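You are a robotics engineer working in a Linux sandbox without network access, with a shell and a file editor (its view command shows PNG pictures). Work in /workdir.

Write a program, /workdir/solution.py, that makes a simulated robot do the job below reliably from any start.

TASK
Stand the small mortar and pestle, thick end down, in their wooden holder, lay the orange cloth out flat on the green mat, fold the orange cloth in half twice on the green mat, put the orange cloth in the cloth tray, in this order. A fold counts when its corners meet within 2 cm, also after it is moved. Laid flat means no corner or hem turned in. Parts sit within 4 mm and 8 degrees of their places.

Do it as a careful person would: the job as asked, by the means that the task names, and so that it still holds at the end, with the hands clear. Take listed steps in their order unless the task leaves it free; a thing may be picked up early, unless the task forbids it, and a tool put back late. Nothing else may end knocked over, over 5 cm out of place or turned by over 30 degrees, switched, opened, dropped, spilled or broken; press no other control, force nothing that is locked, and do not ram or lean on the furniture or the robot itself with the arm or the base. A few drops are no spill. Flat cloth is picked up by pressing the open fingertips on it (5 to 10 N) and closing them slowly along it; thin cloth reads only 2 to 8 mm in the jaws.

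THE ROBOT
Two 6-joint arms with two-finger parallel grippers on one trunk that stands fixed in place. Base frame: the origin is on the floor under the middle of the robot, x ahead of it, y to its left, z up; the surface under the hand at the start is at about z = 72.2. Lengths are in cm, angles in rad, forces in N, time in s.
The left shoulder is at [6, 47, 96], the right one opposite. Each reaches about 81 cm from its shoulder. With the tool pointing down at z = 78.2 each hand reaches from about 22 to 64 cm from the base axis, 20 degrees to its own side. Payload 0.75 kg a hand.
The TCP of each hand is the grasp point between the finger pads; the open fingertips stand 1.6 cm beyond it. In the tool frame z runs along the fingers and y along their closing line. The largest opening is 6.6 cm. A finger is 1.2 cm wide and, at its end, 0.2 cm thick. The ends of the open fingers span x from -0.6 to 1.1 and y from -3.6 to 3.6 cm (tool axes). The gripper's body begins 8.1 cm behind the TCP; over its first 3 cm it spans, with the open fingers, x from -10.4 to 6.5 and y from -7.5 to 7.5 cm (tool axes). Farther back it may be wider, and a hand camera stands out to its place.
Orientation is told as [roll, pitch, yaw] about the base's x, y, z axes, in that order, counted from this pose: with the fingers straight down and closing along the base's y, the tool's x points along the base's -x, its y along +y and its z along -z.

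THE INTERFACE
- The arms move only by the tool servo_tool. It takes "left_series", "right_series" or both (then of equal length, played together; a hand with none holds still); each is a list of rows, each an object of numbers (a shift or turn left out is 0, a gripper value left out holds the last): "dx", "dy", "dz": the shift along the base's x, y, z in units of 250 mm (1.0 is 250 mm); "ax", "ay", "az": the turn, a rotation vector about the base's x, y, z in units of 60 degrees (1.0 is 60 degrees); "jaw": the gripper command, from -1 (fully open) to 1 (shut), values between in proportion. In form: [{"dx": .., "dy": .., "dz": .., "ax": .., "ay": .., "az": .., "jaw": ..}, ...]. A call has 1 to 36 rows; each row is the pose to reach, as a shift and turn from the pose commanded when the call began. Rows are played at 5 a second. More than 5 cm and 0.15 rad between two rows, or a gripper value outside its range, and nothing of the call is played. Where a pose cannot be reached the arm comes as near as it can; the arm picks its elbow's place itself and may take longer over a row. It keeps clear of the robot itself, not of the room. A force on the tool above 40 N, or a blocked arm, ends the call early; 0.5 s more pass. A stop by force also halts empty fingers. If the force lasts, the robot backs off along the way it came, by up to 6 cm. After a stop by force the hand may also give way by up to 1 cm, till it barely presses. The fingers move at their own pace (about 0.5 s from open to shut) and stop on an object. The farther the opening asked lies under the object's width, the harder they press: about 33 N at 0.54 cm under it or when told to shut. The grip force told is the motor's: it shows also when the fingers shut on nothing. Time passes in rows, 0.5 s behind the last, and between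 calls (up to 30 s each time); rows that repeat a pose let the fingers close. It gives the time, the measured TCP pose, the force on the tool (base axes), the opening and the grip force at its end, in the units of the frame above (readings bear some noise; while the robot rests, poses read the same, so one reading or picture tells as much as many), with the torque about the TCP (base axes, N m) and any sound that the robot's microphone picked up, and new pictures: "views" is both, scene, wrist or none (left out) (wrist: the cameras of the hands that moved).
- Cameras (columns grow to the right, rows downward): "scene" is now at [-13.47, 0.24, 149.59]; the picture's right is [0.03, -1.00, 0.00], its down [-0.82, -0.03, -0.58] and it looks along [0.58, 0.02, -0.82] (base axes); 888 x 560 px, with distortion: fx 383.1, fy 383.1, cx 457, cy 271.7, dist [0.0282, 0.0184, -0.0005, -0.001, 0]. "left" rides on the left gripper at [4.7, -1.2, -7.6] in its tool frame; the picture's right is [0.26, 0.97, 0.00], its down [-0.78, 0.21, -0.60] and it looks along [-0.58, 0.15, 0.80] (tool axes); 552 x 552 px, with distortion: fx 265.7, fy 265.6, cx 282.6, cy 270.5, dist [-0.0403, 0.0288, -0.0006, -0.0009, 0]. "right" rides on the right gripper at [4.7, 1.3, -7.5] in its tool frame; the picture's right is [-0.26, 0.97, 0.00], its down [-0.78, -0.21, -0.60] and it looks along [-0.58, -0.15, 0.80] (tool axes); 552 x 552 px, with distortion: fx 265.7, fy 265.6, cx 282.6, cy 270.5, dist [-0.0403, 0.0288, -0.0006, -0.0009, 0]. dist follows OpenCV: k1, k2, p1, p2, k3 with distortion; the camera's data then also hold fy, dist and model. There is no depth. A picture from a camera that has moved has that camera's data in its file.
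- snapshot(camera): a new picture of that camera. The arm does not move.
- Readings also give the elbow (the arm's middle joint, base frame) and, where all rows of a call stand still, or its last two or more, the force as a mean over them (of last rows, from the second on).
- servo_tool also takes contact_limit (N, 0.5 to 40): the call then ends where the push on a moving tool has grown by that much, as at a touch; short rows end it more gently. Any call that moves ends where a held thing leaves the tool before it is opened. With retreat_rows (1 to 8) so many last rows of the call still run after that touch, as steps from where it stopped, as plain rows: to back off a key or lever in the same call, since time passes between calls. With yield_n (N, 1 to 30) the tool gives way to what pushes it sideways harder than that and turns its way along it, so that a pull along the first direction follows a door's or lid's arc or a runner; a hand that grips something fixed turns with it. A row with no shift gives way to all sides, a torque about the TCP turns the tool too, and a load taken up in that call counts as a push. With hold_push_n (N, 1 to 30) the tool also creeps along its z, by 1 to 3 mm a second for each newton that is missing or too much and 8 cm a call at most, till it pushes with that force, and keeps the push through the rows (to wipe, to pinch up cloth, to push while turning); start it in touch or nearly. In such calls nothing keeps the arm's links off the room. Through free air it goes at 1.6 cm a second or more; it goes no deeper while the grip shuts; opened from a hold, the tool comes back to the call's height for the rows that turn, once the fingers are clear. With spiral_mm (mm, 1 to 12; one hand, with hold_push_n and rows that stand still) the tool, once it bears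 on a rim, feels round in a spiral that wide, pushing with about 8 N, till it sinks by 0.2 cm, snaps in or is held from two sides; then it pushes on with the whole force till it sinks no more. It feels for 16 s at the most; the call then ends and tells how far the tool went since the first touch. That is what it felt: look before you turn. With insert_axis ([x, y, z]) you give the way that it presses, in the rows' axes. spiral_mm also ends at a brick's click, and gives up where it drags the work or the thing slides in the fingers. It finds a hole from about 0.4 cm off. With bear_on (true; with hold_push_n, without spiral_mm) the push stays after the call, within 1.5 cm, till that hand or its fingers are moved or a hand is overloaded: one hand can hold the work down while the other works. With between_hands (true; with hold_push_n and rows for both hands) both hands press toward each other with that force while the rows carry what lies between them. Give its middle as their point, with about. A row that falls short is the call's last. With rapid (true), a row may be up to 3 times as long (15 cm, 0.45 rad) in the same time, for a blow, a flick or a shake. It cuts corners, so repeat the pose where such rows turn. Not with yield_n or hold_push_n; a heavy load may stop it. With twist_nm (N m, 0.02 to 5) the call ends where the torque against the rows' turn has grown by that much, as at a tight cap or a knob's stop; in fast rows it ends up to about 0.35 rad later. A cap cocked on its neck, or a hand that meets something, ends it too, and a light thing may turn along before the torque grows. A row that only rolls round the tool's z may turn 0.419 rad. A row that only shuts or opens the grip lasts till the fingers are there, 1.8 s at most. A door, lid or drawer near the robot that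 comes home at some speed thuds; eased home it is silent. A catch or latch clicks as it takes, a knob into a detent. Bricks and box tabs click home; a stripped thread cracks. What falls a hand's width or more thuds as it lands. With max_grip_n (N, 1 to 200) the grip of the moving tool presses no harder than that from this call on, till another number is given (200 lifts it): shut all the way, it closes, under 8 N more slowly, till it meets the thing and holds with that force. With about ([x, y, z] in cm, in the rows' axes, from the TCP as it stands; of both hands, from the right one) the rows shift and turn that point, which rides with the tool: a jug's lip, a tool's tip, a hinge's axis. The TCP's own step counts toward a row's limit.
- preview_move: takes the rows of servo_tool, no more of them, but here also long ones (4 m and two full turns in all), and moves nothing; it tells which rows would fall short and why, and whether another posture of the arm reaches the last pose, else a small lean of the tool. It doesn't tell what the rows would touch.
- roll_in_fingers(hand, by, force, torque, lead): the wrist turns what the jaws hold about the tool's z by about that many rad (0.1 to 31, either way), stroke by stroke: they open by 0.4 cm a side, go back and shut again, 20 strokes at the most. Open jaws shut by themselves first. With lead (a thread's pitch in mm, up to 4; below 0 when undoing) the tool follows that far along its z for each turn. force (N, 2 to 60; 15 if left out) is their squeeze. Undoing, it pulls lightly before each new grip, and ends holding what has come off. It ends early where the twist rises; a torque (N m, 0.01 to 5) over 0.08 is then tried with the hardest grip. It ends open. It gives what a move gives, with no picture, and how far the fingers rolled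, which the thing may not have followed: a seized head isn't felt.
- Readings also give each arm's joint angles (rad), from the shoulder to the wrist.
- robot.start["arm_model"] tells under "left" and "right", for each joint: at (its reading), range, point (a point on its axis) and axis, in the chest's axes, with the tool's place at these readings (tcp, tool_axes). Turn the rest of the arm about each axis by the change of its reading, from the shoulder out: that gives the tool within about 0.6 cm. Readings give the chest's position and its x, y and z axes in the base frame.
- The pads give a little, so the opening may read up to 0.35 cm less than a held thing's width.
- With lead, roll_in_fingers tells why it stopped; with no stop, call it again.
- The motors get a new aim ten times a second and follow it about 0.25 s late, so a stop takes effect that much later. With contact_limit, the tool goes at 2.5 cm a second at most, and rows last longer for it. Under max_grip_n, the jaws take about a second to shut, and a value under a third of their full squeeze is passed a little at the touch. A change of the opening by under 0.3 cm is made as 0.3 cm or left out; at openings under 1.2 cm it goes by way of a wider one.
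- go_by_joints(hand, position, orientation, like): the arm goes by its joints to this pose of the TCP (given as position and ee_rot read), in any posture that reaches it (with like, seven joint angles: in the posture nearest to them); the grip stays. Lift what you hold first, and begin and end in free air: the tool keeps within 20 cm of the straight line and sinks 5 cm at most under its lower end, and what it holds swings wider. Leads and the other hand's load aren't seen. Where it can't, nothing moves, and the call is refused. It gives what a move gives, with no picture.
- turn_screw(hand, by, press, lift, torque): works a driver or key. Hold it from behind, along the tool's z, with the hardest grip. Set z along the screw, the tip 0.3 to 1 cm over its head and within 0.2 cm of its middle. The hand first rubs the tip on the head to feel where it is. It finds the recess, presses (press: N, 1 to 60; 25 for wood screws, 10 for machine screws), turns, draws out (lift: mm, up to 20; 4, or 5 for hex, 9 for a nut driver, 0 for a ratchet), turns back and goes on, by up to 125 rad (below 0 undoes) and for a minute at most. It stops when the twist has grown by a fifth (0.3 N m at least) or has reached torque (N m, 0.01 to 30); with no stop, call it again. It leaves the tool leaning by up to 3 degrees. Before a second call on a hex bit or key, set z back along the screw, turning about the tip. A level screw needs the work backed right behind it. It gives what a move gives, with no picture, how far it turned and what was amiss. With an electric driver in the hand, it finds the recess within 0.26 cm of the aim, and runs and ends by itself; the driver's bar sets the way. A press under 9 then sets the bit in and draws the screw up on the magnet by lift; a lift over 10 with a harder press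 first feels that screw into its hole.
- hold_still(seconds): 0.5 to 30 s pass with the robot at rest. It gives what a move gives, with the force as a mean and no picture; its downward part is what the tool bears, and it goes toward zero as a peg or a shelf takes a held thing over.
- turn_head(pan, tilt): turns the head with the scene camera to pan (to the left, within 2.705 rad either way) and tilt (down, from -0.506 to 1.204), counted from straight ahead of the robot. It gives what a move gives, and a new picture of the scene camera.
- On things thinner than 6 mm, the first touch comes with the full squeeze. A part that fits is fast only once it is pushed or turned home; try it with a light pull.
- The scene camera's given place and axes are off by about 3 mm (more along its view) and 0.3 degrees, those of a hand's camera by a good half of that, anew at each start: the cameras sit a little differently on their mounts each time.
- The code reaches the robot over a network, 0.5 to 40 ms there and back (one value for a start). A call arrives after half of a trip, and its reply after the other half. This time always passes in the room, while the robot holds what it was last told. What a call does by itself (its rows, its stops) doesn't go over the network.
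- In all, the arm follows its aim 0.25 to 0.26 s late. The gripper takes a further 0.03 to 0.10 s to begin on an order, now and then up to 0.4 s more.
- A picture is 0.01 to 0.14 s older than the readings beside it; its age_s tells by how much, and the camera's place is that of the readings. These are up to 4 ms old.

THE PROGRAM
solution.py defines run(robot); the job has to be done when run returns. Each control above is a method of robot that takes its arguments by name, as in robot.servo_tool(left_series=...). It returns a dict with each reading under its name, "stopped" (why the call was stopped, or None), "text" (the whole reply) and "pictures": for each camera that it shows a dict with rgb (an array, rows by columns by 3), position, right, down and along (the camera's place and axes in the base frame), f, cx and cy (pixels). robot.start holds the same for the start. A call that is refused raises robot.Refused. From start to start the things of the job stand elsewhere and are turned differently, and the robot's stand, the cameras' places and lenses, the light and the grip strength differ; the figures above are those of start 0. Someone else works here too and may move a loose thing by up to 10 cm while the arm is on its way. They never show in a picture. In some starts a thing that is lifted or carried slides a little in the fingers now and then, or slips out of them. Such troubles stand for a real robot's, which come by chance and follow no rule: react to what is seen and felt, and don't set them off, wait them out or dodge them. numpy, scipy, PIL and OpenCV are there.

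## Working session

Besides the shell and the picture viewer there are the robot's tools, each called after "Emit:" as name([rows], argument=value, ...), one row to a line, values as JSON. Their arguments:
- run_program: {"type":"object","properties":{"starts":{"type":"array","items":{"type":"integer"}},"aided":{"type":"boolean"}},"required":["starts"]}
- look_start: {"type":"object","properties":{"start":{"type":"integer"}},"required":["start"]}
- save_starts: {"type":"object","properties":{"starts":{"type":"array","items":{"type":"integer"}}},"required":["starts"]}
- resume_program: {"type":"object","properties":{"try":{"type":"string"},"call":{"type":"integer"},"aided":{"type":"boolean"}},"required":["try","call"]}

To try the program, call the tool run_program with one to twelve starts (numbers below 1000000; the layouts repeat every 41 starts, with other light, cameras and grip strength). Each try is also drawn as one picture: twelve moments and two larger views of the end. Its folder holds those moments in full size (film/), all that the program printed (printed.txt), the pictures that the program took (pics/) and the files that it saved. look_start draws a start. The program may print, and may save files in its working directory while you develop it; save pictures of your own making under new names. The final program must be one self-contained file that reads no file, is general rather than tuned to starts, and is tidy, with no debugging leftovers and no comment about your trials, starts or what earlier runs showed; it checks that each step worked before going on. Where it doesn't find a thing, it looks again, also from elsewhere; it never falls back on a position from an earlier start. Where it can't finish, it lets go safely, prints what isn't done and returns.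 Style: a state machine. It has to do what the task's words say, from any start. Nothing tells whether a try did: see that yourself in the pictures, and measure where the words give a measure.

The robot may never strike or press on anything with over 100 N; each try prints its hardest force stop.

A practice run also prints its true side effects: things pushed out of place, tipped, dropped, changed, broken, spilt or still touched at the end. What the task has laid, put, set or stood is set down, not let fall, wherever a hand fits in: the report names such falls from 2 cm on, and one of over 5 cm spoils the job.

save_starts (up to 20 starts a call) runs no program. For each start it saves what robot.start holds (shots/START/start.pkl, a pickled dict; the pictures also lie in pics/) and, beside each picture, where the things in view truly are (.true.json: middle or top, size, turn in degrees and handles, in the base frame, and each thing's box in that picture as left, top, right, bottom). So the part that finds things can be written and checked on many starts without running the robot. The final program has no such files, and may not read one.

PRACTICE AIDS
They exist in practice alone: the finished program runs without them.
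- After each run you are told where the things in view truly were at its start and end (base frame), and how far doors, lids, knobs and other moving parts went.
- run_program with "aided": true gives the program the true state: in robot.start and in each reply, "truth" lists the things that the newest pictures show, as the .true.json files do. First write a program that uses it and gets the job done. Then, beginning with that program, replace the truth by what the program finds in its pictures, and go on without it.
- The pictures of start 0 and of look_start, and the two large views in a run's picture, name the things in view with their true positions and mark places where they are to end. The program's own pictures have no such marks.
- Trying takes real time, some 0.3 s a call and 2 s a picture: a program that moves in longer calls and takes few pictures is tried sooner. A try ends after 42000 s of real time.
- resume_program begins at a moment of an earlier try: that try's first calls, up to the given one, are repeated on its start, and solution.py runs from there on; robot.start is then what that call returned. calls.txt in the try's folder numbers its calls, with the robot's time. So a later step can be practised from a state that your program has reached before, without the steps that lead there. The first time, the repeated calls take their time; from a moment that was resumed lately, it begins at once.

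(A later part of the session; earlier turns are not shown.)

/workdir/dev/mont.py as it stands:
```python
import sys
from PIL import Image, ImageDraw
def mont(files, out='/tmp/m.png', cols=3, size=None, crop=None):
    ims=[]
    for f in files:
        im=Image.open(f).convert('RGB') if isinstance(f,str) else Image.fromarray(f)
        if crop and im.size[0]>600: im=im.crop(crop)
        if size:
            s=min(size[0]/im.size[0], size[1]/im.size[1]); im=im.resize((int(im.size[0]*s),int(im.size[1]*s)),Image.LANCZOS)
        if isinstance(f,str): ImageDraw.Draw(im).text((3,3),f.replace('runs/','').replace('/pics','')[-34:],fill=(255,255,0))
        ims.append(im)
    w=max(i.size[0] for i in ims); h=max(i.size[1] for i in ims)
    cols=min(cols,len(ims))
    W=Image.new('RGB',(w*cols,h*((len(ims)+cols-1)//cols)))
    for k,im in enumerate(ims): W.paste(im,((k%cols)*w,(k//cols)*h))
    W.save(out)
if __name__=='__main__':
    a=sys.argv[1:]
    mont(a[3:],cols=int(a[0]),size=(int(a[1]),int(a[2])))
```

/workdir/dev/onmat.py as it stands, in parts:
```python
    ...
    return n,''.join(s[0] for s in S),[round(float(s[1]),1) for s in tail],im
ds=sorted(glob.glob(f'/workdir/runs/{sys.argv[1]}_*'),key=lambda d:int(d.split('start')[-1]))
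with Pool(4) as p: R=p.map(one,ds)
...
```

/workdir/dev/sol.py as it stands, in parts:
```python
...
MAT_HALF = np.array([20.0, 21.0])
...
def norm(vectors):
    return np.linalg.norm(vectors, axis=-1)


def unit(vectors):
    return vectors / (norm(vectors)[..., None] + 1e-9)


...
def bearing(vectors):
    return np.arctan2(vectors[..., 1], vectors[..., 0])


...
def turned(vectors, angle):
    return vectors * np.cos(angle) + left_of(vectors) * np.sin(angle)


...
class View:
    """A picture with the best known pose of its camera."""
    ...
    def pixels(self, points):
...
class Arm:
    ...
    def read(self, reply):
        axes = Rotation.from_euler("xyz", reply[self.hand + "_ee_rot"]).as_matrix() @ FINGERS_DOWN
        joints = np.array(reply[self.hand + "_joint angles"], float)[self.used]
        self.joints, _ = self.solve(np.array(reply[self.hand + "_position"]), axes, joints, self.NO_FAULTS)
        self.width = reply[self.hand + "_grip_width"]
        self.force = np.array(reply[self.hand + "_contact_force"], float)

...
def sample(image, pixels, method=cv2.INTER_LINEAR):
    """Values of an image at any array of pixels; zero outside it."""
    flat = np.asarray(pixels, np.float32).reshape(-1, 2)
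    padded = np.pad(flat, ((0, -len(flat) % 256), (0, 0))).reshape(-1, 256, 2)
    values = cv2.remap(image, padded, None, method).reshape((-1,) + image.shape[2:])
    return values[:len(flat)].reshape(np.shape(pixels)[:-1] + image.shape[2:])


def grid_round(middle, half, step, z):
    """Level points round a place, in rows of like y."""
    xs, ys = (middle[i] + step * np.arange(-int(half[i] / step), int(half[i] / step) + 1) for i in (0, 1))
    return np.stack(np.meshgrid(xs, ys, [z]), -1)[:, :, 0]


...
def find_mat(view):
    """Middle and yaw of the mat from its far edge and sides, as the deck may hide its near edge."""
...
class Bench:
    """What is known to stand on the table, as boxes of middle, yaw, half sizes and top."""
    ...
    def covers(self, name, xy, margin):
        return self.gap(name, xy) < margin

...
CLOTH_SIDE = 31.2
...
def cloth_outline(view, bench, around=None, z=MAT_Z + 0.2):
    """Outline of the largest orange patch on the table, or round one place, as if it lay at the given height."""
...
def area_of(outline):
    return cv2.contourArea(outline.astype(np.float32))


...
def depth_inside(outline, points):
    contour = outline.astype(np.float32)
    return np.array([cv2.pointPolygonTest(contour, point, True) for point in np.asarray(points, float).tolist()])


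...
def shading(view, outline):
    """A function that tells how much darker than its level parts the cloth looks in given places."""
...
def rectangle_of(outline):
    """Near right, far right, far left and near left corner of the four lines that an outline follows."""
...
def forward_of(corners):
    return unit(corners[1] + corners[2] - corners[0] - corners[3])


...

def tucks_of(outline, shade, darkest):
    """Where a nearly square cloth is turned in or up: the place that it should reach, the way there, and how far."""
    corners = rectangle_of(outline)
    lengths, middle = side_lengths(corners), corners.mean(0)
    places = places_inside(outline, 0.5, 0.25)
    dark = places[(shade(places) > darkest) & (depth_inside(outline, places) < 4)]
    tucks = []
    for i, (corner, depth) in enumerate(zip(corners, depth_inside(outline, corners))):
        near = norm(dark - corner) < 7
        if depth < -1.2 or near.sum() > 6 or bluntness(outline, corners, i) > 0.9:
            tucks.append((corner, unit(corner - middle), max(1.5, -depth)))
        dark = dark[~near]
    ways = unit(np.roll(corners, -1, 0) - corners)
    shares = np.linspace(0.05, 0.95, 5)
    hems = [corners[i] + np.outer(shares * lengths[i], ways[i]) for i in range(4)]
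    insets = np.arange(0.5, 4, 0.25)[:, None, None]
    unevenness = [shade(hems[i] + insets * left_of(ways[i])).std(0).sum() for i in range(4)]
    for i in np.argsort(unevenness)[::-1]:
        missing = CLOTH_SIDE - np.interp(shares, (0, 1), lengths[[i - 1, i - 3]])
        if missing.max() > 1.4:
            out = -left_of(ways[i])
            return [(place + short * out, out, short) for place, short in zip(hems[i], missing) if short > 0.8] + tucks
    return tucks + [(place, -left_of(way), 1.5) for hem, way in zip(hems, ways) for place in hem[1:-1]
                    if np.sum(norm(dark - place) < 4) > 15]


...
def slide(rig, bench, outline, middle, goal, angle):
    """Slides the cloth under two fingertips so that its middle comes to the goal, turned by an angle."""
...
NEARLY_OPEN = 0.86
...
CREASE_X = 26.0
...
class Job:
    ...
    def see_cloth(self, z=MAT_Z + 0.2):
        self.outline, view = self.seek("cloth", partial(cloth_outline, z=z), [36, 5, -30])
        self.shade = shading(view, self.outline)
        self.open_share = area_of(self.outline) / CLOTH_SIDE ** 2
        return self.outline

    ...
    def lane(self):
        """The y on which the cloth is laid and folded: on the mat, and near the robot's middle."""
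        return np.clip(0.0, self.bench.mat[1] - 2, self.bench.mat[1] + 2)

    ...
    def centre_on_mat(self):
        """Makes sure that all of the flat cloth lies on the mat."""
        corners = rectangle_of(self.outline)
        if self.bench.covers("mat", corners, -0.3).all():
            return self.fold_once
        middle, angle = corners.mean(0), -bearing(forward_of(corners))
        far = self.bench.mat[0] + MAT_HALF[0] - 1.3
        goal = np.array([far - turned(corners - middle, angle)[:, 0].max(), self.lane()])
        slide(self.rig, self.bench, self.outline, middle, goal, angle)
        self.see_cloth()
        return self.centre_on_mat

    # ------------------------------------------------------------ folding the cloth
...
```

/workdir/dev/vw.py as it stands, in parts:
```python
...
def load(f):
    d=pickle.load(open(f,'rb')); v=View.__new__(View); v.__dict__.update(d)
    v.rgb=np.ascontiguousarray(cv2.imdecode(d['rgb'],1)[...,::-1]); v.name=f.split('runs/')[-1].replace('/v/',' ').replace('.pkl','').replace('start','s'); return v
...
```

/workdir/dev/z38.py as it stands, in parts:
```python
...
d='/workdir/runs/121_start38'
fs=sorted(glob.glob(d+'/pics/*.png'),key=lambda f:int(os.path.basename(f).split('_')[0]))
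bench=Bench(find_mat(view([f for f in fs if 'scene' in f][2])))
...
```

```bash
cd /workdir/dev && cmp sol.py ../solution.py; cat > onmat2.py <<'E'
# onmat2.py RUN..: for each series of flat pictures, margin to the mat's edge and tucks
from vw import *
import json
from multiprocessing import Pool
def view(f):
    d=json.load(open(f[:-3]+'json')); d['rgb']=cv2.imread(f)[...,::-1]; return View(d)
def one(d):
    fs=sorted(glob.glob(d+'/pics/*_scene.png'),key=lambda f:int(os.path.basename(f).split('_')[0]))
    bench=Bench(find_mat(view(fs[2]))); bench.boxes['holder']=(bench.mat[:2]+(-13.5,-31.5),0,np.array([5,9]),75)
    out=[]; line=[]
    for f in fs[2:]:
        v=view(f); o=cloth_outline(v,bench); a=0 if o is None else area_of(o)/CLOTH_SIDE**2
        if a>0.9:
            c=rectangle_of(o); loc=turned(c-bench.mat[:2],-bench.mat[2]); margin=(MAT_HALF-np.abs(loc)).min()
            t=tucks_of(o,shading(v,o),0.21)
            tt=''.join(str(int(np.argmin(norm(c-p)))) if norm(c-p).min()<0.1 else 'h' for p,_,_ in t)
            line.append(f"{os.path.basename(f)[:-10]}:{margin:+.1f}/{c[:,0].min():.1f}/{-depth_inside(o,c).min():.1f}{'['+tt+']' if tt else ''}")
        elif line:
            out.append('   '+' '.join(line[-6:])+f' -> {a:.2f}'); line=[]
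    return f"{d.split('/')[-1]} mat {bench.mat[0]:.1f} {bench.mat[1]:.1f}\n"+'\n'.join(out)
ds=[d for r in sys.argv[1:] for d in sorted(glob.glob(f'/workdir/runs/{r}_*'),key=lambda d:int(d.split('start')[-1]))]
with Pool(2) as p: print('\n'.join(p.map(one,ds)))
E
python3 onmat2.py 120 121; grep -n "MAT_HALF =\|DECK_X =" sol.py
```

```text
120_start267 mat 41.4 8.7
   342:+1.3/26.5/4.3[hhhh012] 348:-0.7/26.5/4.1[0] -> 0.84
   369:+0.1/27.6/1.5[hh12] 384:+1.9/27.7/4.3[12hhhhh] 390:-0.4/28.8/1.0[2] 396:-0.4/28.8/0.9 402:+0.6/28.9/0.6 -> 0.73
   665:+2.0/23.5/1.2[3] 671:+3.1/25.7/1.1[3] 681:+1.5/28.3/1.1[3] 695:+1.4/26.3/3.7[012hhhh] 701:+1.6/27.1/1.2[2] 707:+1.6/27.2/1.2[02] -> 0.76
120_start268 mat 41.2 7.3
   355:-2.0/30.5/1.3[123hh] 380:-1.2/28.6/1.1[3] 390:+0.7/26.9/1.2[3] 410:+2.4/26.5/3.0[012hhh] 416:-0.5/27.8/1.5[0] 422:-1.6/26.6/1.9[0] -> 0.89
   451:-0.0/28.5/1.4[hhh12] 457:+3.0/25.6/1.1[12h] 468:+3.0/25.6/0.6 474:+2.4/27.0/0.7 -> 0.72
120_start269 mat 35.9 2.7
   274:-0.9/25.4/2.5[hhhh12] 280:-3.4/25.4/0.7 286:+0.8/23.2/0.3 292:-2.7/26.6/0.4 -> 0.73
   396:-3.1/24.4/1.8[hhh3] 419:-3.0/21.3/1.3[0] 425:-2.1/25.0/0.5 431:+0.9/23.4/0.5 437:-2.6/26.4/0.7 -> 0.72
120_start270 mat 41.7 8.3
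   294:+2.5/27.8/3.3[012hhhh] 304:-0.6/30.0/1.5[hh012] 310:+3.3/26.0/1.2[2] 316:+3.4/26.2/0.5 322:+2.7/27.2/0.4 -> 0.72
120_start271 mat 36.3 2.8
   265:-0.2/24.5/1.9[012hhh] 271:-1.6/24.5/1.2[0] 277:-1.4/24.5/0.7 283:+1.2/23.6/1.0 289:-2.2/27.3/0.9[0] -> 0.74
   350:-1.4/24.6/2.7[3] 360:+0.5/22.7/1.8[hhhh3] 366:-0.8/24.4/0.9 372:-1.1/25.2/0.9 378:+1.2/23.7/0.8[3] 384:-2.0/26.8/0.8 -> 0.73
   553:-4.1/24.9/1.6[013] 559:-0.7/24.8/1.5[13] 570:+2.0/22.7/1.4[13] 576:-0.9/24.6/0.5 582:+1.2/23.5/0.9[1] 588:-2.2/27.1/0.7[1] -> 0.76
   754:-0.3/24.5/1.5[023] 769:+3.4/22.7/0.6[hhhhh] 775:+1.0/24.1/1.1[0] 781:-0.4/25.1/0.9[0] 791:+0.8/23.6/1.0[0] 797:-2.2/27.1/1.3[03] -> 0.74
   1018:-1.6/25.1/2.1[13] 1029:-0.3/22.5/1.3[3] 1035:-0.6/24.9/1.5[3] 1045:+1.9/22.6/1.3[3] 1051:-1.2/24.9/1.4[3] 1061:-4.0/26.7/1.3[hhh12] -> 0.88
   1119:-1.1/26.4/4.3[hhhh12] 1125:-3.7/28.0/0.7[hh] 1131:-0.9/25.5/0.7 1132:-0.9/25.5/0.6 1138:+1.0/23.6/0.5 1144:-2.2/27.1/0.6 -> 0.72
   1301:-0.8/24.3/2.5[123hhh] 1307:-0.3/24.3/0.8[3] 1313:+1.9/22.6/0.9[3] 1319:-1.1/25.6/1.0[3] 1329:+0.9/23.9/0.8[3] 1335:-2.4/26.6/1.0[3] -> 0.72
120_start272 mat 41.6 3.1
   396:+3.2/26.9/3.1[012hhhh] 402:+2.7/26.9/1.3[02] 413:+2.0/25.3/1.0[0] 423:+0.0/23.8/1.2[0] 429:+1.1/24.3/1.0[0] 439:+2.6/27.3/1.1[0] -> 0.84
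   459:-1.2/26.0/3.3[hh0123] 493:-0.8/23.0/4.6[13] 499:+3.0/24.9/4.0[3] -> 0.89
   519:+1.2/22.8/4.5[3] 525:+3.1/24.9/4.2[3] 531:+0.9/27.7/3.6[2] -> 0.89
   552:-1.7/29.6/1.0[13] 563:-1.2/29.5/1.0 569:+0.2/29.2/0.8 575:+1.2/28.9/0.8[2] -> 0.74
   691:+3.2/25.6/1.1[hhhhh12] 745:+2.5/25.3/0.8[2] 755:+1.9/26.6/0.7[1] -> 0.72
120_start273 mat 42.6 7.6
   333:-0.6/28.9/4.4[hhh23] 368:-0.7/23.7/4.2[3] 374:+1.8/26.5/3.7[3] 384:-0.9/23.2/3.6[3] 390:+2.3/27.5/0.5[2] 400:+1.2/29.5/0.5 -> 0.67
120_start274 mat 36.7 -6.8
   266:-1.1/25.3/2.7[hh12] 272:-1.7/26.5/1.0 278:+0.3/24.3/0.9 284:+1.0/23.9/0.8[1] 290:-1.7/26.7/0.9 -> 0.72
120_start275 mat 41.5 8.2
   370:+2.7/25.1/1.4[123] 390:+1.8/23.3/1.0[3] 396:+3.2/24.8/0.9[3] 402:+2.7/25.1/0.9[3] 412:+2.1/23.7/1.0[3] 418:+3.0/25.5/1.0[3] -> 0.82
   480:-4.8/32.0/2.1[hhh012] 486:+3.1/26.2/1.6[hh012] 511:+2.0/24.1/1.3[01] 517:+1.6/25.7/1.3[01] 530:+1.2/27.6/1.3[01] -> 0.74
   688:+1.6/26.9/2.5[hhh0123] 694:-2.9/28.5/2.0[013] 700:+3.0/26.0/1.5[03] 711:+1.4/24.0/1.2[03] 717:+2.3/25.8/1.0[13] 731:+1.8/27.4/0.9[3] -> 0.69
   836:+0.7/27.1/3.2[hhhhh12] 846:-0.2/27.6/1.0[hhh1] 852:+2.5/25.9/0.7[1] 858:+2.4/25.8/0.7[1] 868:+1.8/27.4/0.8[1] -> 0.73
   988:+1.6/29.3/2.3[hhhhh12] 994:-2.6/29.4/1.2[12] 1005:-2.9/29.3/0.7[12] 1019:+1.2/27.3/0.5[1] -> 0.78
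120_start287 mat 41.7 8.3
   361:+1.5/28.0/4.0[123hhh] 371:-1.6/31.0/1.2[1] 377:-1.8/31.1/0.7 383:+1.0/28.6/0.9[3] -> 0.74
120_start288 mat 36.6 7.9
   288:-0.7/25.0/3.1[12hhh] 294:-0.8/25.1/0.2 300:+1.1/24.0/0.4 306:-2.0/26.5/0.4 -> 0.71
   452:-1.4/25.2/3.2[0] 462:-0.1/23.1/2.1[0] 468:-1.0/24.6/2.1[0] 478:-0.8/22.9/2.0[0] 484:-1.1/24.6/1.8[0] 494:-2.1/27.1/1.9[0] -> 0.86
   514:-3.1/25.2/1.3[hhhh3] 545:-2.9/23.2/0.9[2] 551:-2.4/24.4/0.8[2] 557:+0.8/23.5/0.5[2] 563:-2.5/26.6/0.6 -> 0.73
120_start289 mat 37.1 -7.1
   270:-1.1/25.5/4.3[hh12] 276:-2.6/27.9/0.5 282:+0.7/24.4/0.4[1] 288:-2.4/27.6/0.5 -> 0.77
   418:-0.8/25.7/1.3[3] 428:-2.4/28.2/1.2[3] 442:-2.5/25.9/4.5[hh12] 448:-0.7/25.9/0.6 454:+0.9/24.3/0.7 460:-2.5/27.6/0.5 -> 0.74
   627:-3.4/26.2/3.8[hh12] 637:-2.0/27.0/0.7 643:-0.1/24.8/0.6 649:+1.3/23.4/0.6 655:-2.3/27.6/0.5 -> 0.72
121_start30 mat 41.5 8.0
   319:+3.4/26.3/2.3[12hhhhh] 325:+0.6/27.0/0.7 -> 0.73
121_start31 mat 36.7 -6.9
   341:-3.3/27.3/1.1[123] 347:-1.0/25.0/1.3[13] 359:+0.2/22.8/1.0[3] 365:-1.5/26.3/1.0[3] 375:+0.8/23.8/1.0[3] 381:-2.6/27.4/1.0[3] -> 0.76
   539:-0.6/26.6/2.8[hhhh012] 545:-4.1/26.7/0.9[0] 551:-2.5/24.8/0.5 557:+1.4/23.7/0.5 563:-2.8/27.3/0.5 -> 0.73
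   850:-4.3/27.3/0.9[2] 856:-1.6/26.0/0.9[2] 862:-1.6/26.0/0.9[2] 872:+1.0/23.7/0.9[2] 878:-3.2/27.3/0.9[2] -> 0.75
   1028:-0.5/26.4/3.6[hhhh12] 1038:-4.3/27.4/1.1[hh2] 1044:-1.1/25.9/1.2[2] 1050:-1.1/26.0/0.9 1056:+1.2/24.0/0.9 1062:-2.3/27.5/1.0 -> 0.72
   1358:-2.6/26.8/1.4[13] 1373:-0.3/25.1/3.8[012hhhh] 1379:-2.1/26.0/1.1[0] 1385:-1.3/24.9/0.5 1391:+1.1/23.9/0.5 1397:-2.5/27.5/0.7 -> 0.73
   1508:-1.3/25.8/3.1[012hhhhh] 1514:-0.8/25.9/1.3[0] 1520:-0.9/25.8/1.0[0] 1530:+0.9/23.4/0.9[0] 1536:-2.9/27.6/1.1[02] -> 0.71
   1696:-0.7/26.9/3.1[hhhh12] 1702:-2.0/26.8/0.8[2] 1708:-1.7/26.8/0.9 1714:+0.3/23.4/0.8[0] 1720:-2.7/27.2/0.6[1] -> 0.70
   1851:-1.0/25.0/3.5[hh12] 1857:-0.8/25.1/0.8 1863:+1.0/24.0/0.7 1869:-2.4/27.7/0.8 -> 0.74
121_start32 mat 41.8 3.1
   273:+1.7/27.2/2.9[123hhh] 279:+2.5/27.1/1.7[3] 285:+2.6/27.0/0.8 -> 0.73
121_start33 mat 40.7 8.0
   396:+4.3/25.7/2.0[12hhh] 402:+3.6/25.8/0.6 -> 0.71
   586:+2.5/26.0/3.2[123hhhh] 596:+1.0/27.4/1.1[hhh13] 621:+1.6/25.6/0.7 -> 0.74
   819:+2.7/23.6/0.5[2] 829:+3.3/25.5/0.7 -> 0.72
121_start34 mat 36.3 -6.5
   278:-2.7/25.0/1.9[13] 290:-2.6/23.1/1.6[3] 296:-0.4/24.9/1.7[3] 307:-0.1/23.0/2.0[3] 313:-0.8/25.1/1.6[23] 327:-2.3/27.2/1.7[23] -> 0.83
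   352:-7.1/28.7/2.8[hhhh023] 403:-1.2/24.0/2.6[0] 413:-0.6/22.9/2.1[hhhh03] 419:-0.4/24.9/2.4[0] -> 0.88
   479:+0.4/24.5/1.7[012] 506:+2.1/23.1/1.5[012] 512:-0.9/25.6/1.4[02] 532:+1.3/23.4/1.5[02] 538:-0.6/25.2/1.6[012] 555:-2.0/27.0/1.3[012] -> 0.87
   579:-3.2/26.7/1.9[13] 590:-1.8/25.1/1.4[3] 600:-1.7/24.8/1.1[3] 610:-3.5/27.4/0.9[01] -> 0.86
   634:-3.9/27.5/1.3[hh012] 640:-1.2/25.5/1.0[12] 651:-1.2/26.0/1.1[1] 661:+0.7/24.4/1.0[01] 667:-1.4/26.3/1.0[1] -> 0.68
   830:+0.3/25.3/3.0[hhhh123] 840:-3.1/25.6/1.3[23h] 850:-4.1/26.8/1.1 856:+1.5/23.4/0.9 862:-2.6/26.7/0.8 -> 0.74
   916:-0.8/27.0/3.0[hhhhh12] 926:-3.7/28.9/0.7 932:-0.1/24.8/0.6 938:+1.0/24.3/0.6 944:-1.2/26.4/0.6 -> 0.72
   1123:-0.5/21.1/2.0[hhh3] 1129:-1.4/26.8/1.1[03] 1144:-0.4/24.8/4.1[12hhhh] 1150:-1.8/25.9/0.4 1156:+1.0/24.3/0.4[1] 1162:-1.7/26.8/0.3 -> 0.72
   1288:+0.7/24.7/1.3[hhhhh12] 1294:-1.3/24.7/0.7[2] 1300:-1.4/24.6/0.8 1306:+0.7/24.3/0.7 1312:-1.8/26.9/0.7 -> 0.69
121_start35 mat 36.9 -7.0
   334:-2.5/27.3/1.3[0] 349:-0.1/25.0/3.4[12hhh] 355:-0.3/25.4/0.9[1] 361:-0.4/25.6/0.9 367:+0.9/24.0/0.8 373:-2.1/27.2/0.7 -> 0.74
121_start36 mat 40.3 8.1
   339:+2.2/26.2/1.2[0] 354:+3.0/25.4/3.8[hhhhh123] 364:-0.4/28.4/0.9[hh12] 370:+3.4/24.3/1.0[12] 382:+3.3/24.5/0.6[12] 397:+2.8/25.7/0.6[12] -> 0.68
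121_start37 mat 41.2 8.1
   315:+0.6/25.9/2.1[02] 326:+0.1/27.2/1.8[hhhhh13] 342:+3.8/25.3/3.9[012hhhh] 352:+1.6/27.6/1.5[hh01] 371:+0.5/25.7/0.9[0] 381:+1.4/26.9/1.0[0] -> 0.73
   536:+1.1/27.4/3.3[hh12] 542:-2.7/29.1/0.9[01] 548:+3.4/25.1/1.0[1] 554:+3.3/25.1/0.4 560:+2.6/27.3/0.4 -> 0.74
   687:-1.4/27.7/3.2[hhh012] 697:-5.0/31.1/3.3[hhhhh02] 703:+2.7/25.5/0.8[hh0] 717:-1.5/22.9/1.9[0] 723:+0.4/24.6/0.6 729:+2.1/26.7/0.7 -> 0.71
   935:-0.6/29.6/2.0[hhh023] 976:+1.2/25.9/1.6[hhhh023] 983:+1.3/25.8/1.5[hhhh023] 1040:+0.5/25.1/1.1[hhh23] -> 0.87
   1136:+3.1/26.3/1.3[3] 1146:+2.6/27.6/1.4[2] 1160:+2.4/26.7/2.8[123hhh] 1166:+2.4/26.8/1.4[3] 1172:+3.3/25.8/0.6 1178:+2.7/26.6/0.6 -> 0.74
   1372:+1.1/27.0/3.5[12hhhh] 1382:-0.6/28.0/1.2[01] 1388:-0.7/27.9/1.0[0] 1394:+0.9/27.8/0.9 -> 0.69
121_start38 mat 36.3 -6.8
   330:-2.0/25.6/2.8[12hhhh] 336:-1.0/26.3/0.8 342:+0.6/24.4/1.6[0] 348:-1.3/26.4/1.6[0] -> 0.71
121_start39 mat 42.1 7.6
   277:-3.6/30.7/1.3[hhhh123] 283:+3.4/26.1/1.1[hhh23] 316:+1.1/23.3/0.9[2] 322:+3.1/25.3/0.6[02] 337:+1.5/27.6/0.7[2] -> 0.71
   508:-1.3/28.7/1.9[hh0123] 514:-1.7/28.7/2.1[13] 525:-0.4/26.7/0.9 531:+1.2/28.8/1.1[3] -> 0.69
121_start40 mat 36.4 -7.1
   334:-3.1/26.5/1.0[0] 340:-1.7/24.3/0.8[2] 346:-1.9/25.3/0.7[02] 361:+0.3/24.2/0.6[2] 367:+1.0/23.3/0.8 373:-2.6/27.6/0.8 -> 0.70
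   522:-0.2/24.3/2.7[12hhh] 528:+0.4/24.6/0.6 534:-0.6/25.8/0.9 540:+0.4/24.1/0.7[1] 546:-2.6/27.4/0.9[1] -> 0.73
   684:-0.8/24.6/2.8[012hhh] 690:+0.0/24.9/1.0 696:+1.0/23.6/0.9 702:-3.0/27.2/1.1[1] -> 0.72
   879:-0.5/24.9/2.5[12hhh] 885:-0.6/25.7/0.8 891:+0.7/24.4/0.9 897:-2.1/27.1/1.1 -> 0.68
   1043:-3.0/28.5/1.3[hhh03] 1067:+0.7/24.6/0.6 1073:-0.9/25.0/0.6 1079:+0.9/24.2/0.7 1085:-2.0/27.1/0.9 -> 0.72
22:MAT_HALF = np.array([20.0, 21.0])
24:DECK_X = 18.0
```

```bash
cd /workdir/dev && cat > corners4.py <<'E'
# corners4.py RUN: the four corners of the last flat state, from the hand pictures before the pinch and during the first fold
from vw import *
import json
def view(f):
    d=json.load(open(f[:-3]+'json')); d['rgb']=cv2.imread(f)[...,::-1]; return View(d)
num=lambda f:int(os.path.basename(f).split('_')[0])
ims=[]
for d in sorted(glob.glob(f'/workdir/runs/{sys.argv[1]}_*'),key=lambda d:int(d.split('start')[-1])):
    al=sorted(glob.glob(d+'/pics/*.png'),key=num); fs=[f for f in al if 'scene' in f]
    bench=Bench(find_mat(view(fs[2]))); bench.boxes['holder']=(bench.mat[:2]+(-13.5,-31.5),0,np.array([5,9]),75)
    for k in range(len(fs)-1,0,-1):
        o=cloth_outline(view(fs[k]),bench)
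        if o is not None and area_of(o)/CLOTH_SIDE**2>0.955: break
    c=rectangle_of(o); n0,n1=num(fs[k]),num(fs[k+1])
    for hand,i,after in (('left',3,n0),('right',0,n0),('left',2,n1),('right',1,n1)):
        f=next(f for f in al if num(f)>after and hand in f); v=view(f)
        xy=c[i] if after==n0 else np.array([CREASE_X+15.6,c[i][1]])
        oo=cloth_outline(v,bench,xy); w=unit(c[i]-c.mean(0))
        if oo is not None:
            oo=oo[norm(oo-xy)<6]
            if len(oo): xy=oo[np.argmax(oo@w)]
        im=np.ascontiguousarray(sample(v.rgb,v.pixels(grid_round(xy-1.5*w,(3.5,3.5),3.5/115,72.4))).transpose(1,0,2)[::-1,::-1])
        cv2.putText(im,f"{d.split('start')[-1]} #{num(f)} c{i}",(2,224),0,0.5,(255,255,0),1); cv2.line(im,(5,8),(38,8),(255,255,255),2); ims.append(im)
mont(ims,cols=8,size=(230,230))
E
python3 corners4.py 121
```

```text
(no output)
```

View /tmp/m.png

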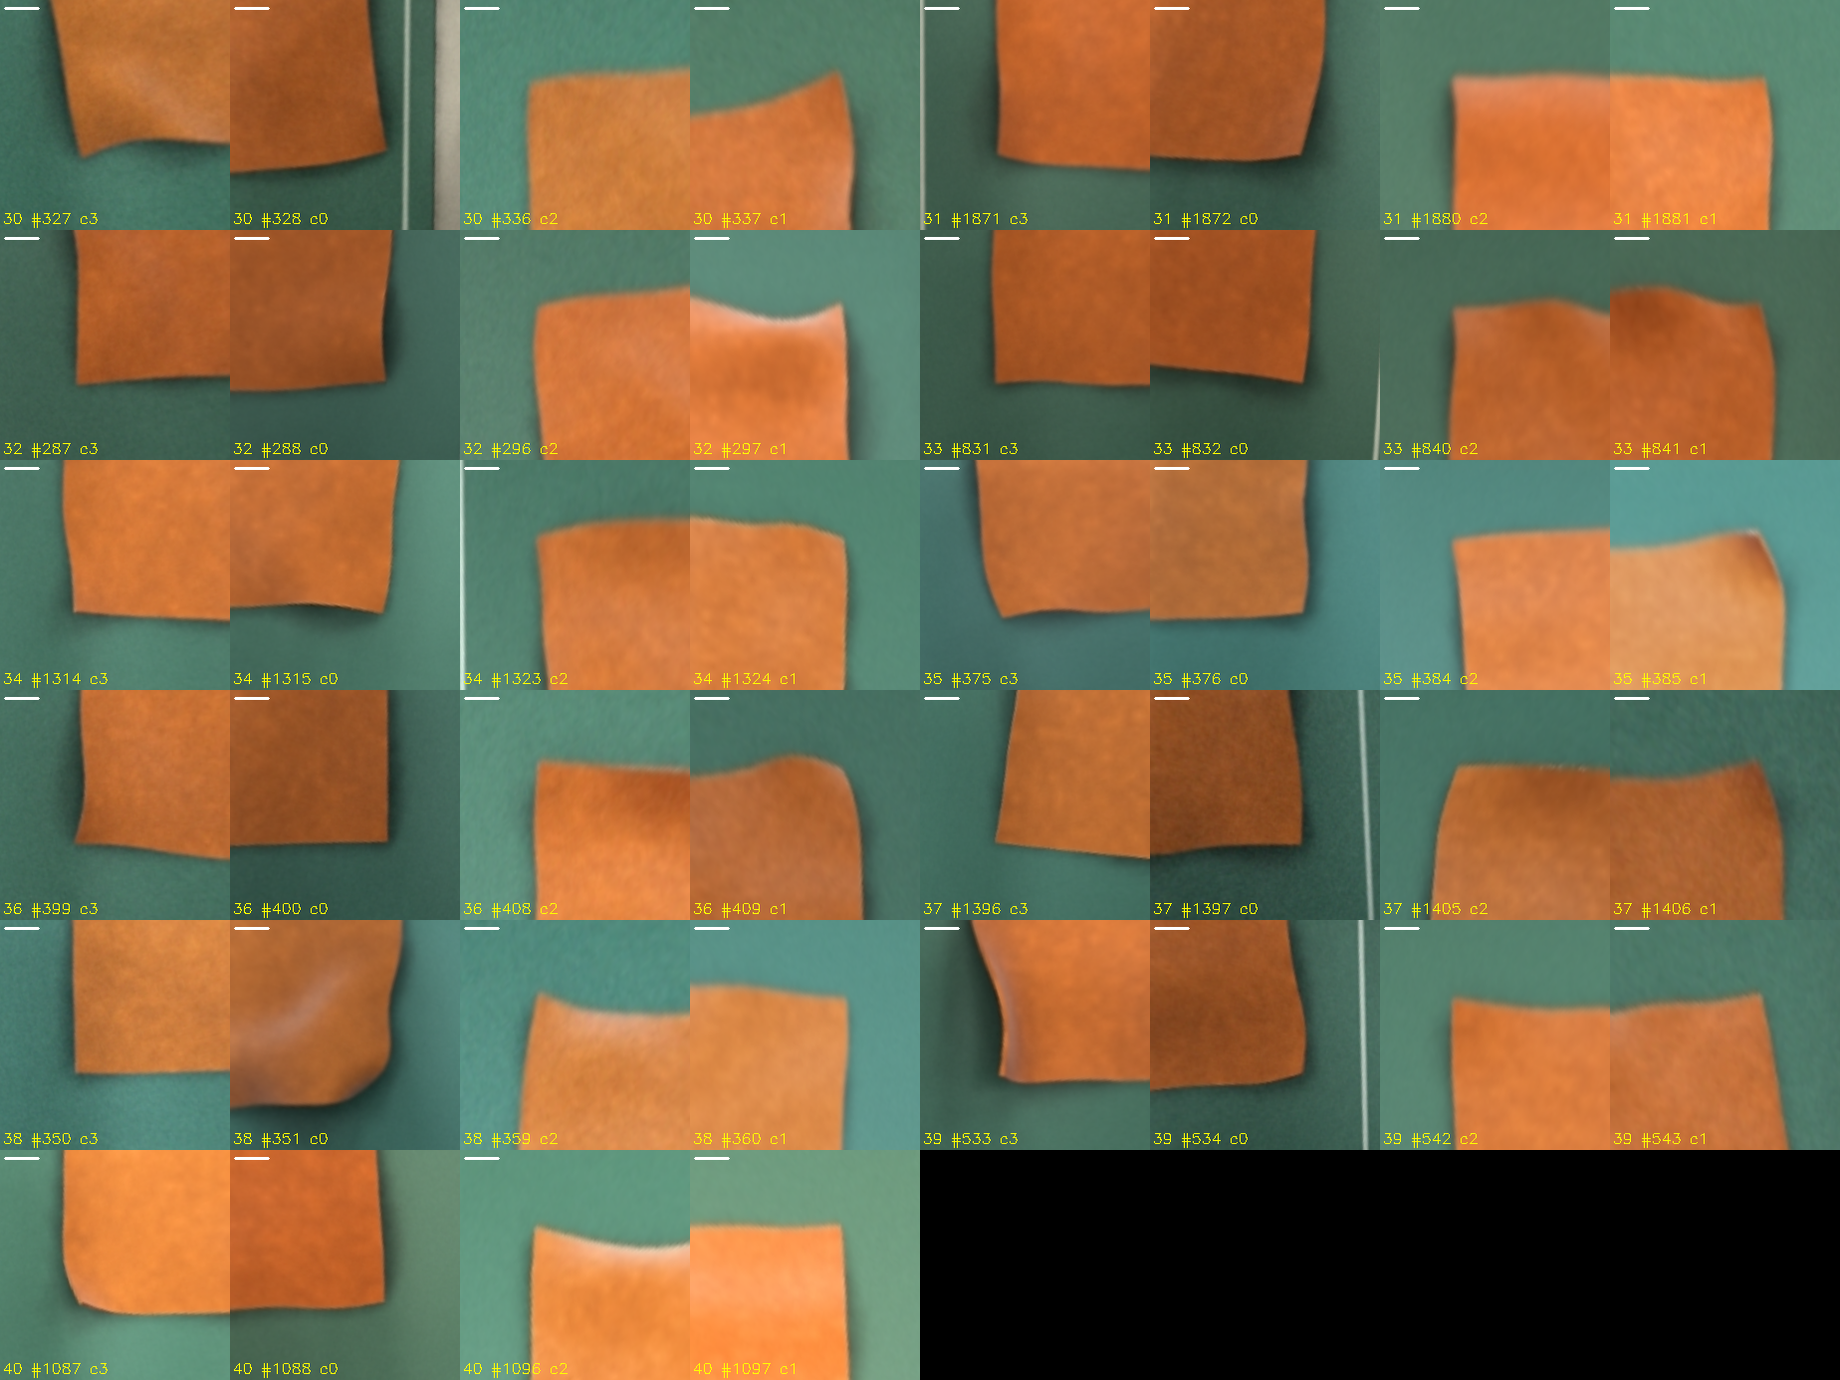

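```bash
cd /workdir && python3 - <<'E'
p='src/80_job.py'; s=open(p).read()
old='''        """Makes sure that all of the flat cloth lies on the mat."""
        corners = rectangle_of(self.outline)
        if self.bench.covers("mat", corners, -0.3).all():
            return self.fold_once
        middle, angle = corners.mean(0), -bearing(forward_of(corners))
        far = self.bench.mat[0] + MAT_HALF[0] - 1.3
        goal = np.array([far - turned(corners - middle, angle)[:, 0].max(), self.lane()])
        slide(self.rig, self.bench, self.outline, middle, goal, angle)
        self.see_cloth()
        return self.centre_on_mat
'''
new='''        """Makes sure that all of the flat cloth lies on the mat, and that sliding it there turns nothing in."""
        corners = rectangle_of(self.outline)
        if self.bench.covers("mat", corners, -0.3).all():
            return self.fold_once
        middle, angle = corners.mean(0), -bearing(forward_of(corners))
        far = self.bench.mat[0] + MAT_HALF[0] - 1.3
        goal = np.array([far - turned(corners - middle, angle)[:, 0].max(), self.lane()])
        most_short, least_share = max(1.2, corner_shortfall(self.outline) + 0.2), self.open_share - 0.04
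        slide(self.rig, self.bench, self.outline, middle, goal, angle)
        if corner_shortfall(self.see_cloth()) < most_short and self.open_share > least_share:
            return self.centre_on_mat
        return self.smooth if self.open_share > NEARLY_OPEN and len(self.smoothed) < 3 else self.spread
'''
assert s.count(old)==1; open(p,'w').write(s.replace(old,new))
p='src/50_cloth.py'; s=open(p).read()
old='''def tucks_of(outline, shade, darkest):'''
new='''def corner_shortfall(outline):
    """How far the worst corner of a nearly square cloth stays behind the place where its sides would meet."""
    return -depth_inside(outline, rectangle_of(outline)).min()


def tucks_of(outline, shade, darkest):'''
assert s.count(old)==1; open(p,'w').write(s.replace(old,new))
E
cat src/*.py > dev/sol.py; cd dev; cat > onmat3.py <<'E'
# the new check, on the pairs of pictures round each centring slide of earlier tries
from vw import *
import json
from multiprocessing import Pool
def view(f):
    d=json.load(open(f[:-3]+'json')); d['rgb']=cv2.imread(f)[...,::-1]; return View(d)
num=lambda f:int(os.path.basename(f).split('_')[0])
def one(d):
    fs=sorted(glob.glob(d+'/pics/*_scene.png'),key=num)
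    bench=Bench(find_mat(view(fs[2]))); bench.boxes['holder']=(bench.mat[:2]+(-13.5,-31.5),0,np.array([5,9]),75)
    S=[]
    for f in fs[2:]:
        o=cloth_outline(view(f),bench); a=0 if o is None else area_of(o)/CLOTH_SIDE**2
        if a>0.86:
            c=rectangle_of(o); S.append((num(f),a,(MAT_HALF-np.abs(turned(c-bench.mat[:2],-bench.mat[2]))).min(),corner_shortfall(o)))
        else: S.append((num(f),a,None,None))
    out=[]
    for k in range(len(S)-3):
        p,q=S[k],S[k+1]
        if p[2] is not None and q[2] is not None and p[2]<0.5 and q[2]>0.3 and p[3]<1.5 and any(0.64<s[1]<0.79 for s in S[k+2:k+4]):
            ok=q[3]<max(1.2,p[3]+0.2) and q[1]>p[1]-0.04
            out.append((d.split('start')[-1],q[0],round(q[1]-p[1],3),round(p[3],2),round(q[3],2),bool(ok)))
    return out
ds=[d for r in sys.argv[1:] for d in sorted(glob.glob(f'/workdir/runs/{r}_*'))]
with Pool(2) as p: R=sum(p.map(one,ds),[])
print(len(R),'slides; area change',min(r[2] for r in R),max(r[2] for r in R)); print([r for r in R if not r[-1]])
E
python3 onmat3.py 120 121
```

```text
41 slides; area change -0.021 0.015
[('38', 342, 0.008, np.float64(0.81), np.float64(1.62), False)]
```

```bash
cd /workdir && cat src/*.py > solution.py && python3 -m py_compile solution.py && cp solution.py dev/solution_v122.py && cp -r src dev/src_v122 && awk 'length>120' solution.py | wc -l; diff dev/solution_v120.py solution.py; ls runs | sed 's/.*_start//' | sort -n | uniq | tr '\n' ' '
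```

```text
0
1243a1244,1248
> def corner_shortfall(outline):
>     """How far the worst corner of a nearly square cloth stays behind the place where its sides would meet."""
>     return -depth_inside(outline, rectangle_of(outline)).min()
> 
> 
2174c2179
<         """Makes sure that all of the flat cloth lies on the mat."""
---
>         """Makes sure that all of the flat cloth lies on the mat, and that sliding it there turns nothing in."""
2180a2186
>         most_short, least_share = max(1.2, corner_shortfall(self.outline) + 0.2), self.open_share - 0.04
2182,2183c2188,2190
<         self.see_cloth()
<         return self.centre_on_mat
---
>         if corner_shortfall(self.see_cloth()) < most_short and self.open_share > least_share:
>             return self.centre_on_mat
>         return self.smooth if self.open_share > NEARLY_OPEN and len(self.smoothed) < 3 else self.spread
0 1 2 3 4 5 6 7 8 9 10 11 12 13 14 15 16 17 18 19 20 21 22 23 24 25 26 27 28 29 30 31 32 33 34 35 36 37 38 39 40 41 43 44 45 46 49 50 51 54 56 58 60 61 62 63 64 65 66 67 68 69 70 82 83 84 85 86 87 88 89 90 91 92 93 94 95 96 97 98 99 100 101 102 103 104 105 106 107 108 109 110 111 123 124 125 126 127 128 129 130 131 132 133 134 135 136 137 138 139 140 141 142 143 144 145 146 147 148 149 150 151 152 164 165 166 167 168 169 170 171 172 173 174 175 176 177 178 179 180 181 182 183 184 185 186 187 188 189 190 191 192 193 205 206 207 208 209 210 211 212 213 214 215 216 217 218 219 220 221 222 223 224 225 226 227 228 229 230 231 232 233 234 246 247 248 249 250 251 258 259 260 261 262 263 264 265 266 267 268 269 270 271 272 273 274 275 287 288 289 
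```

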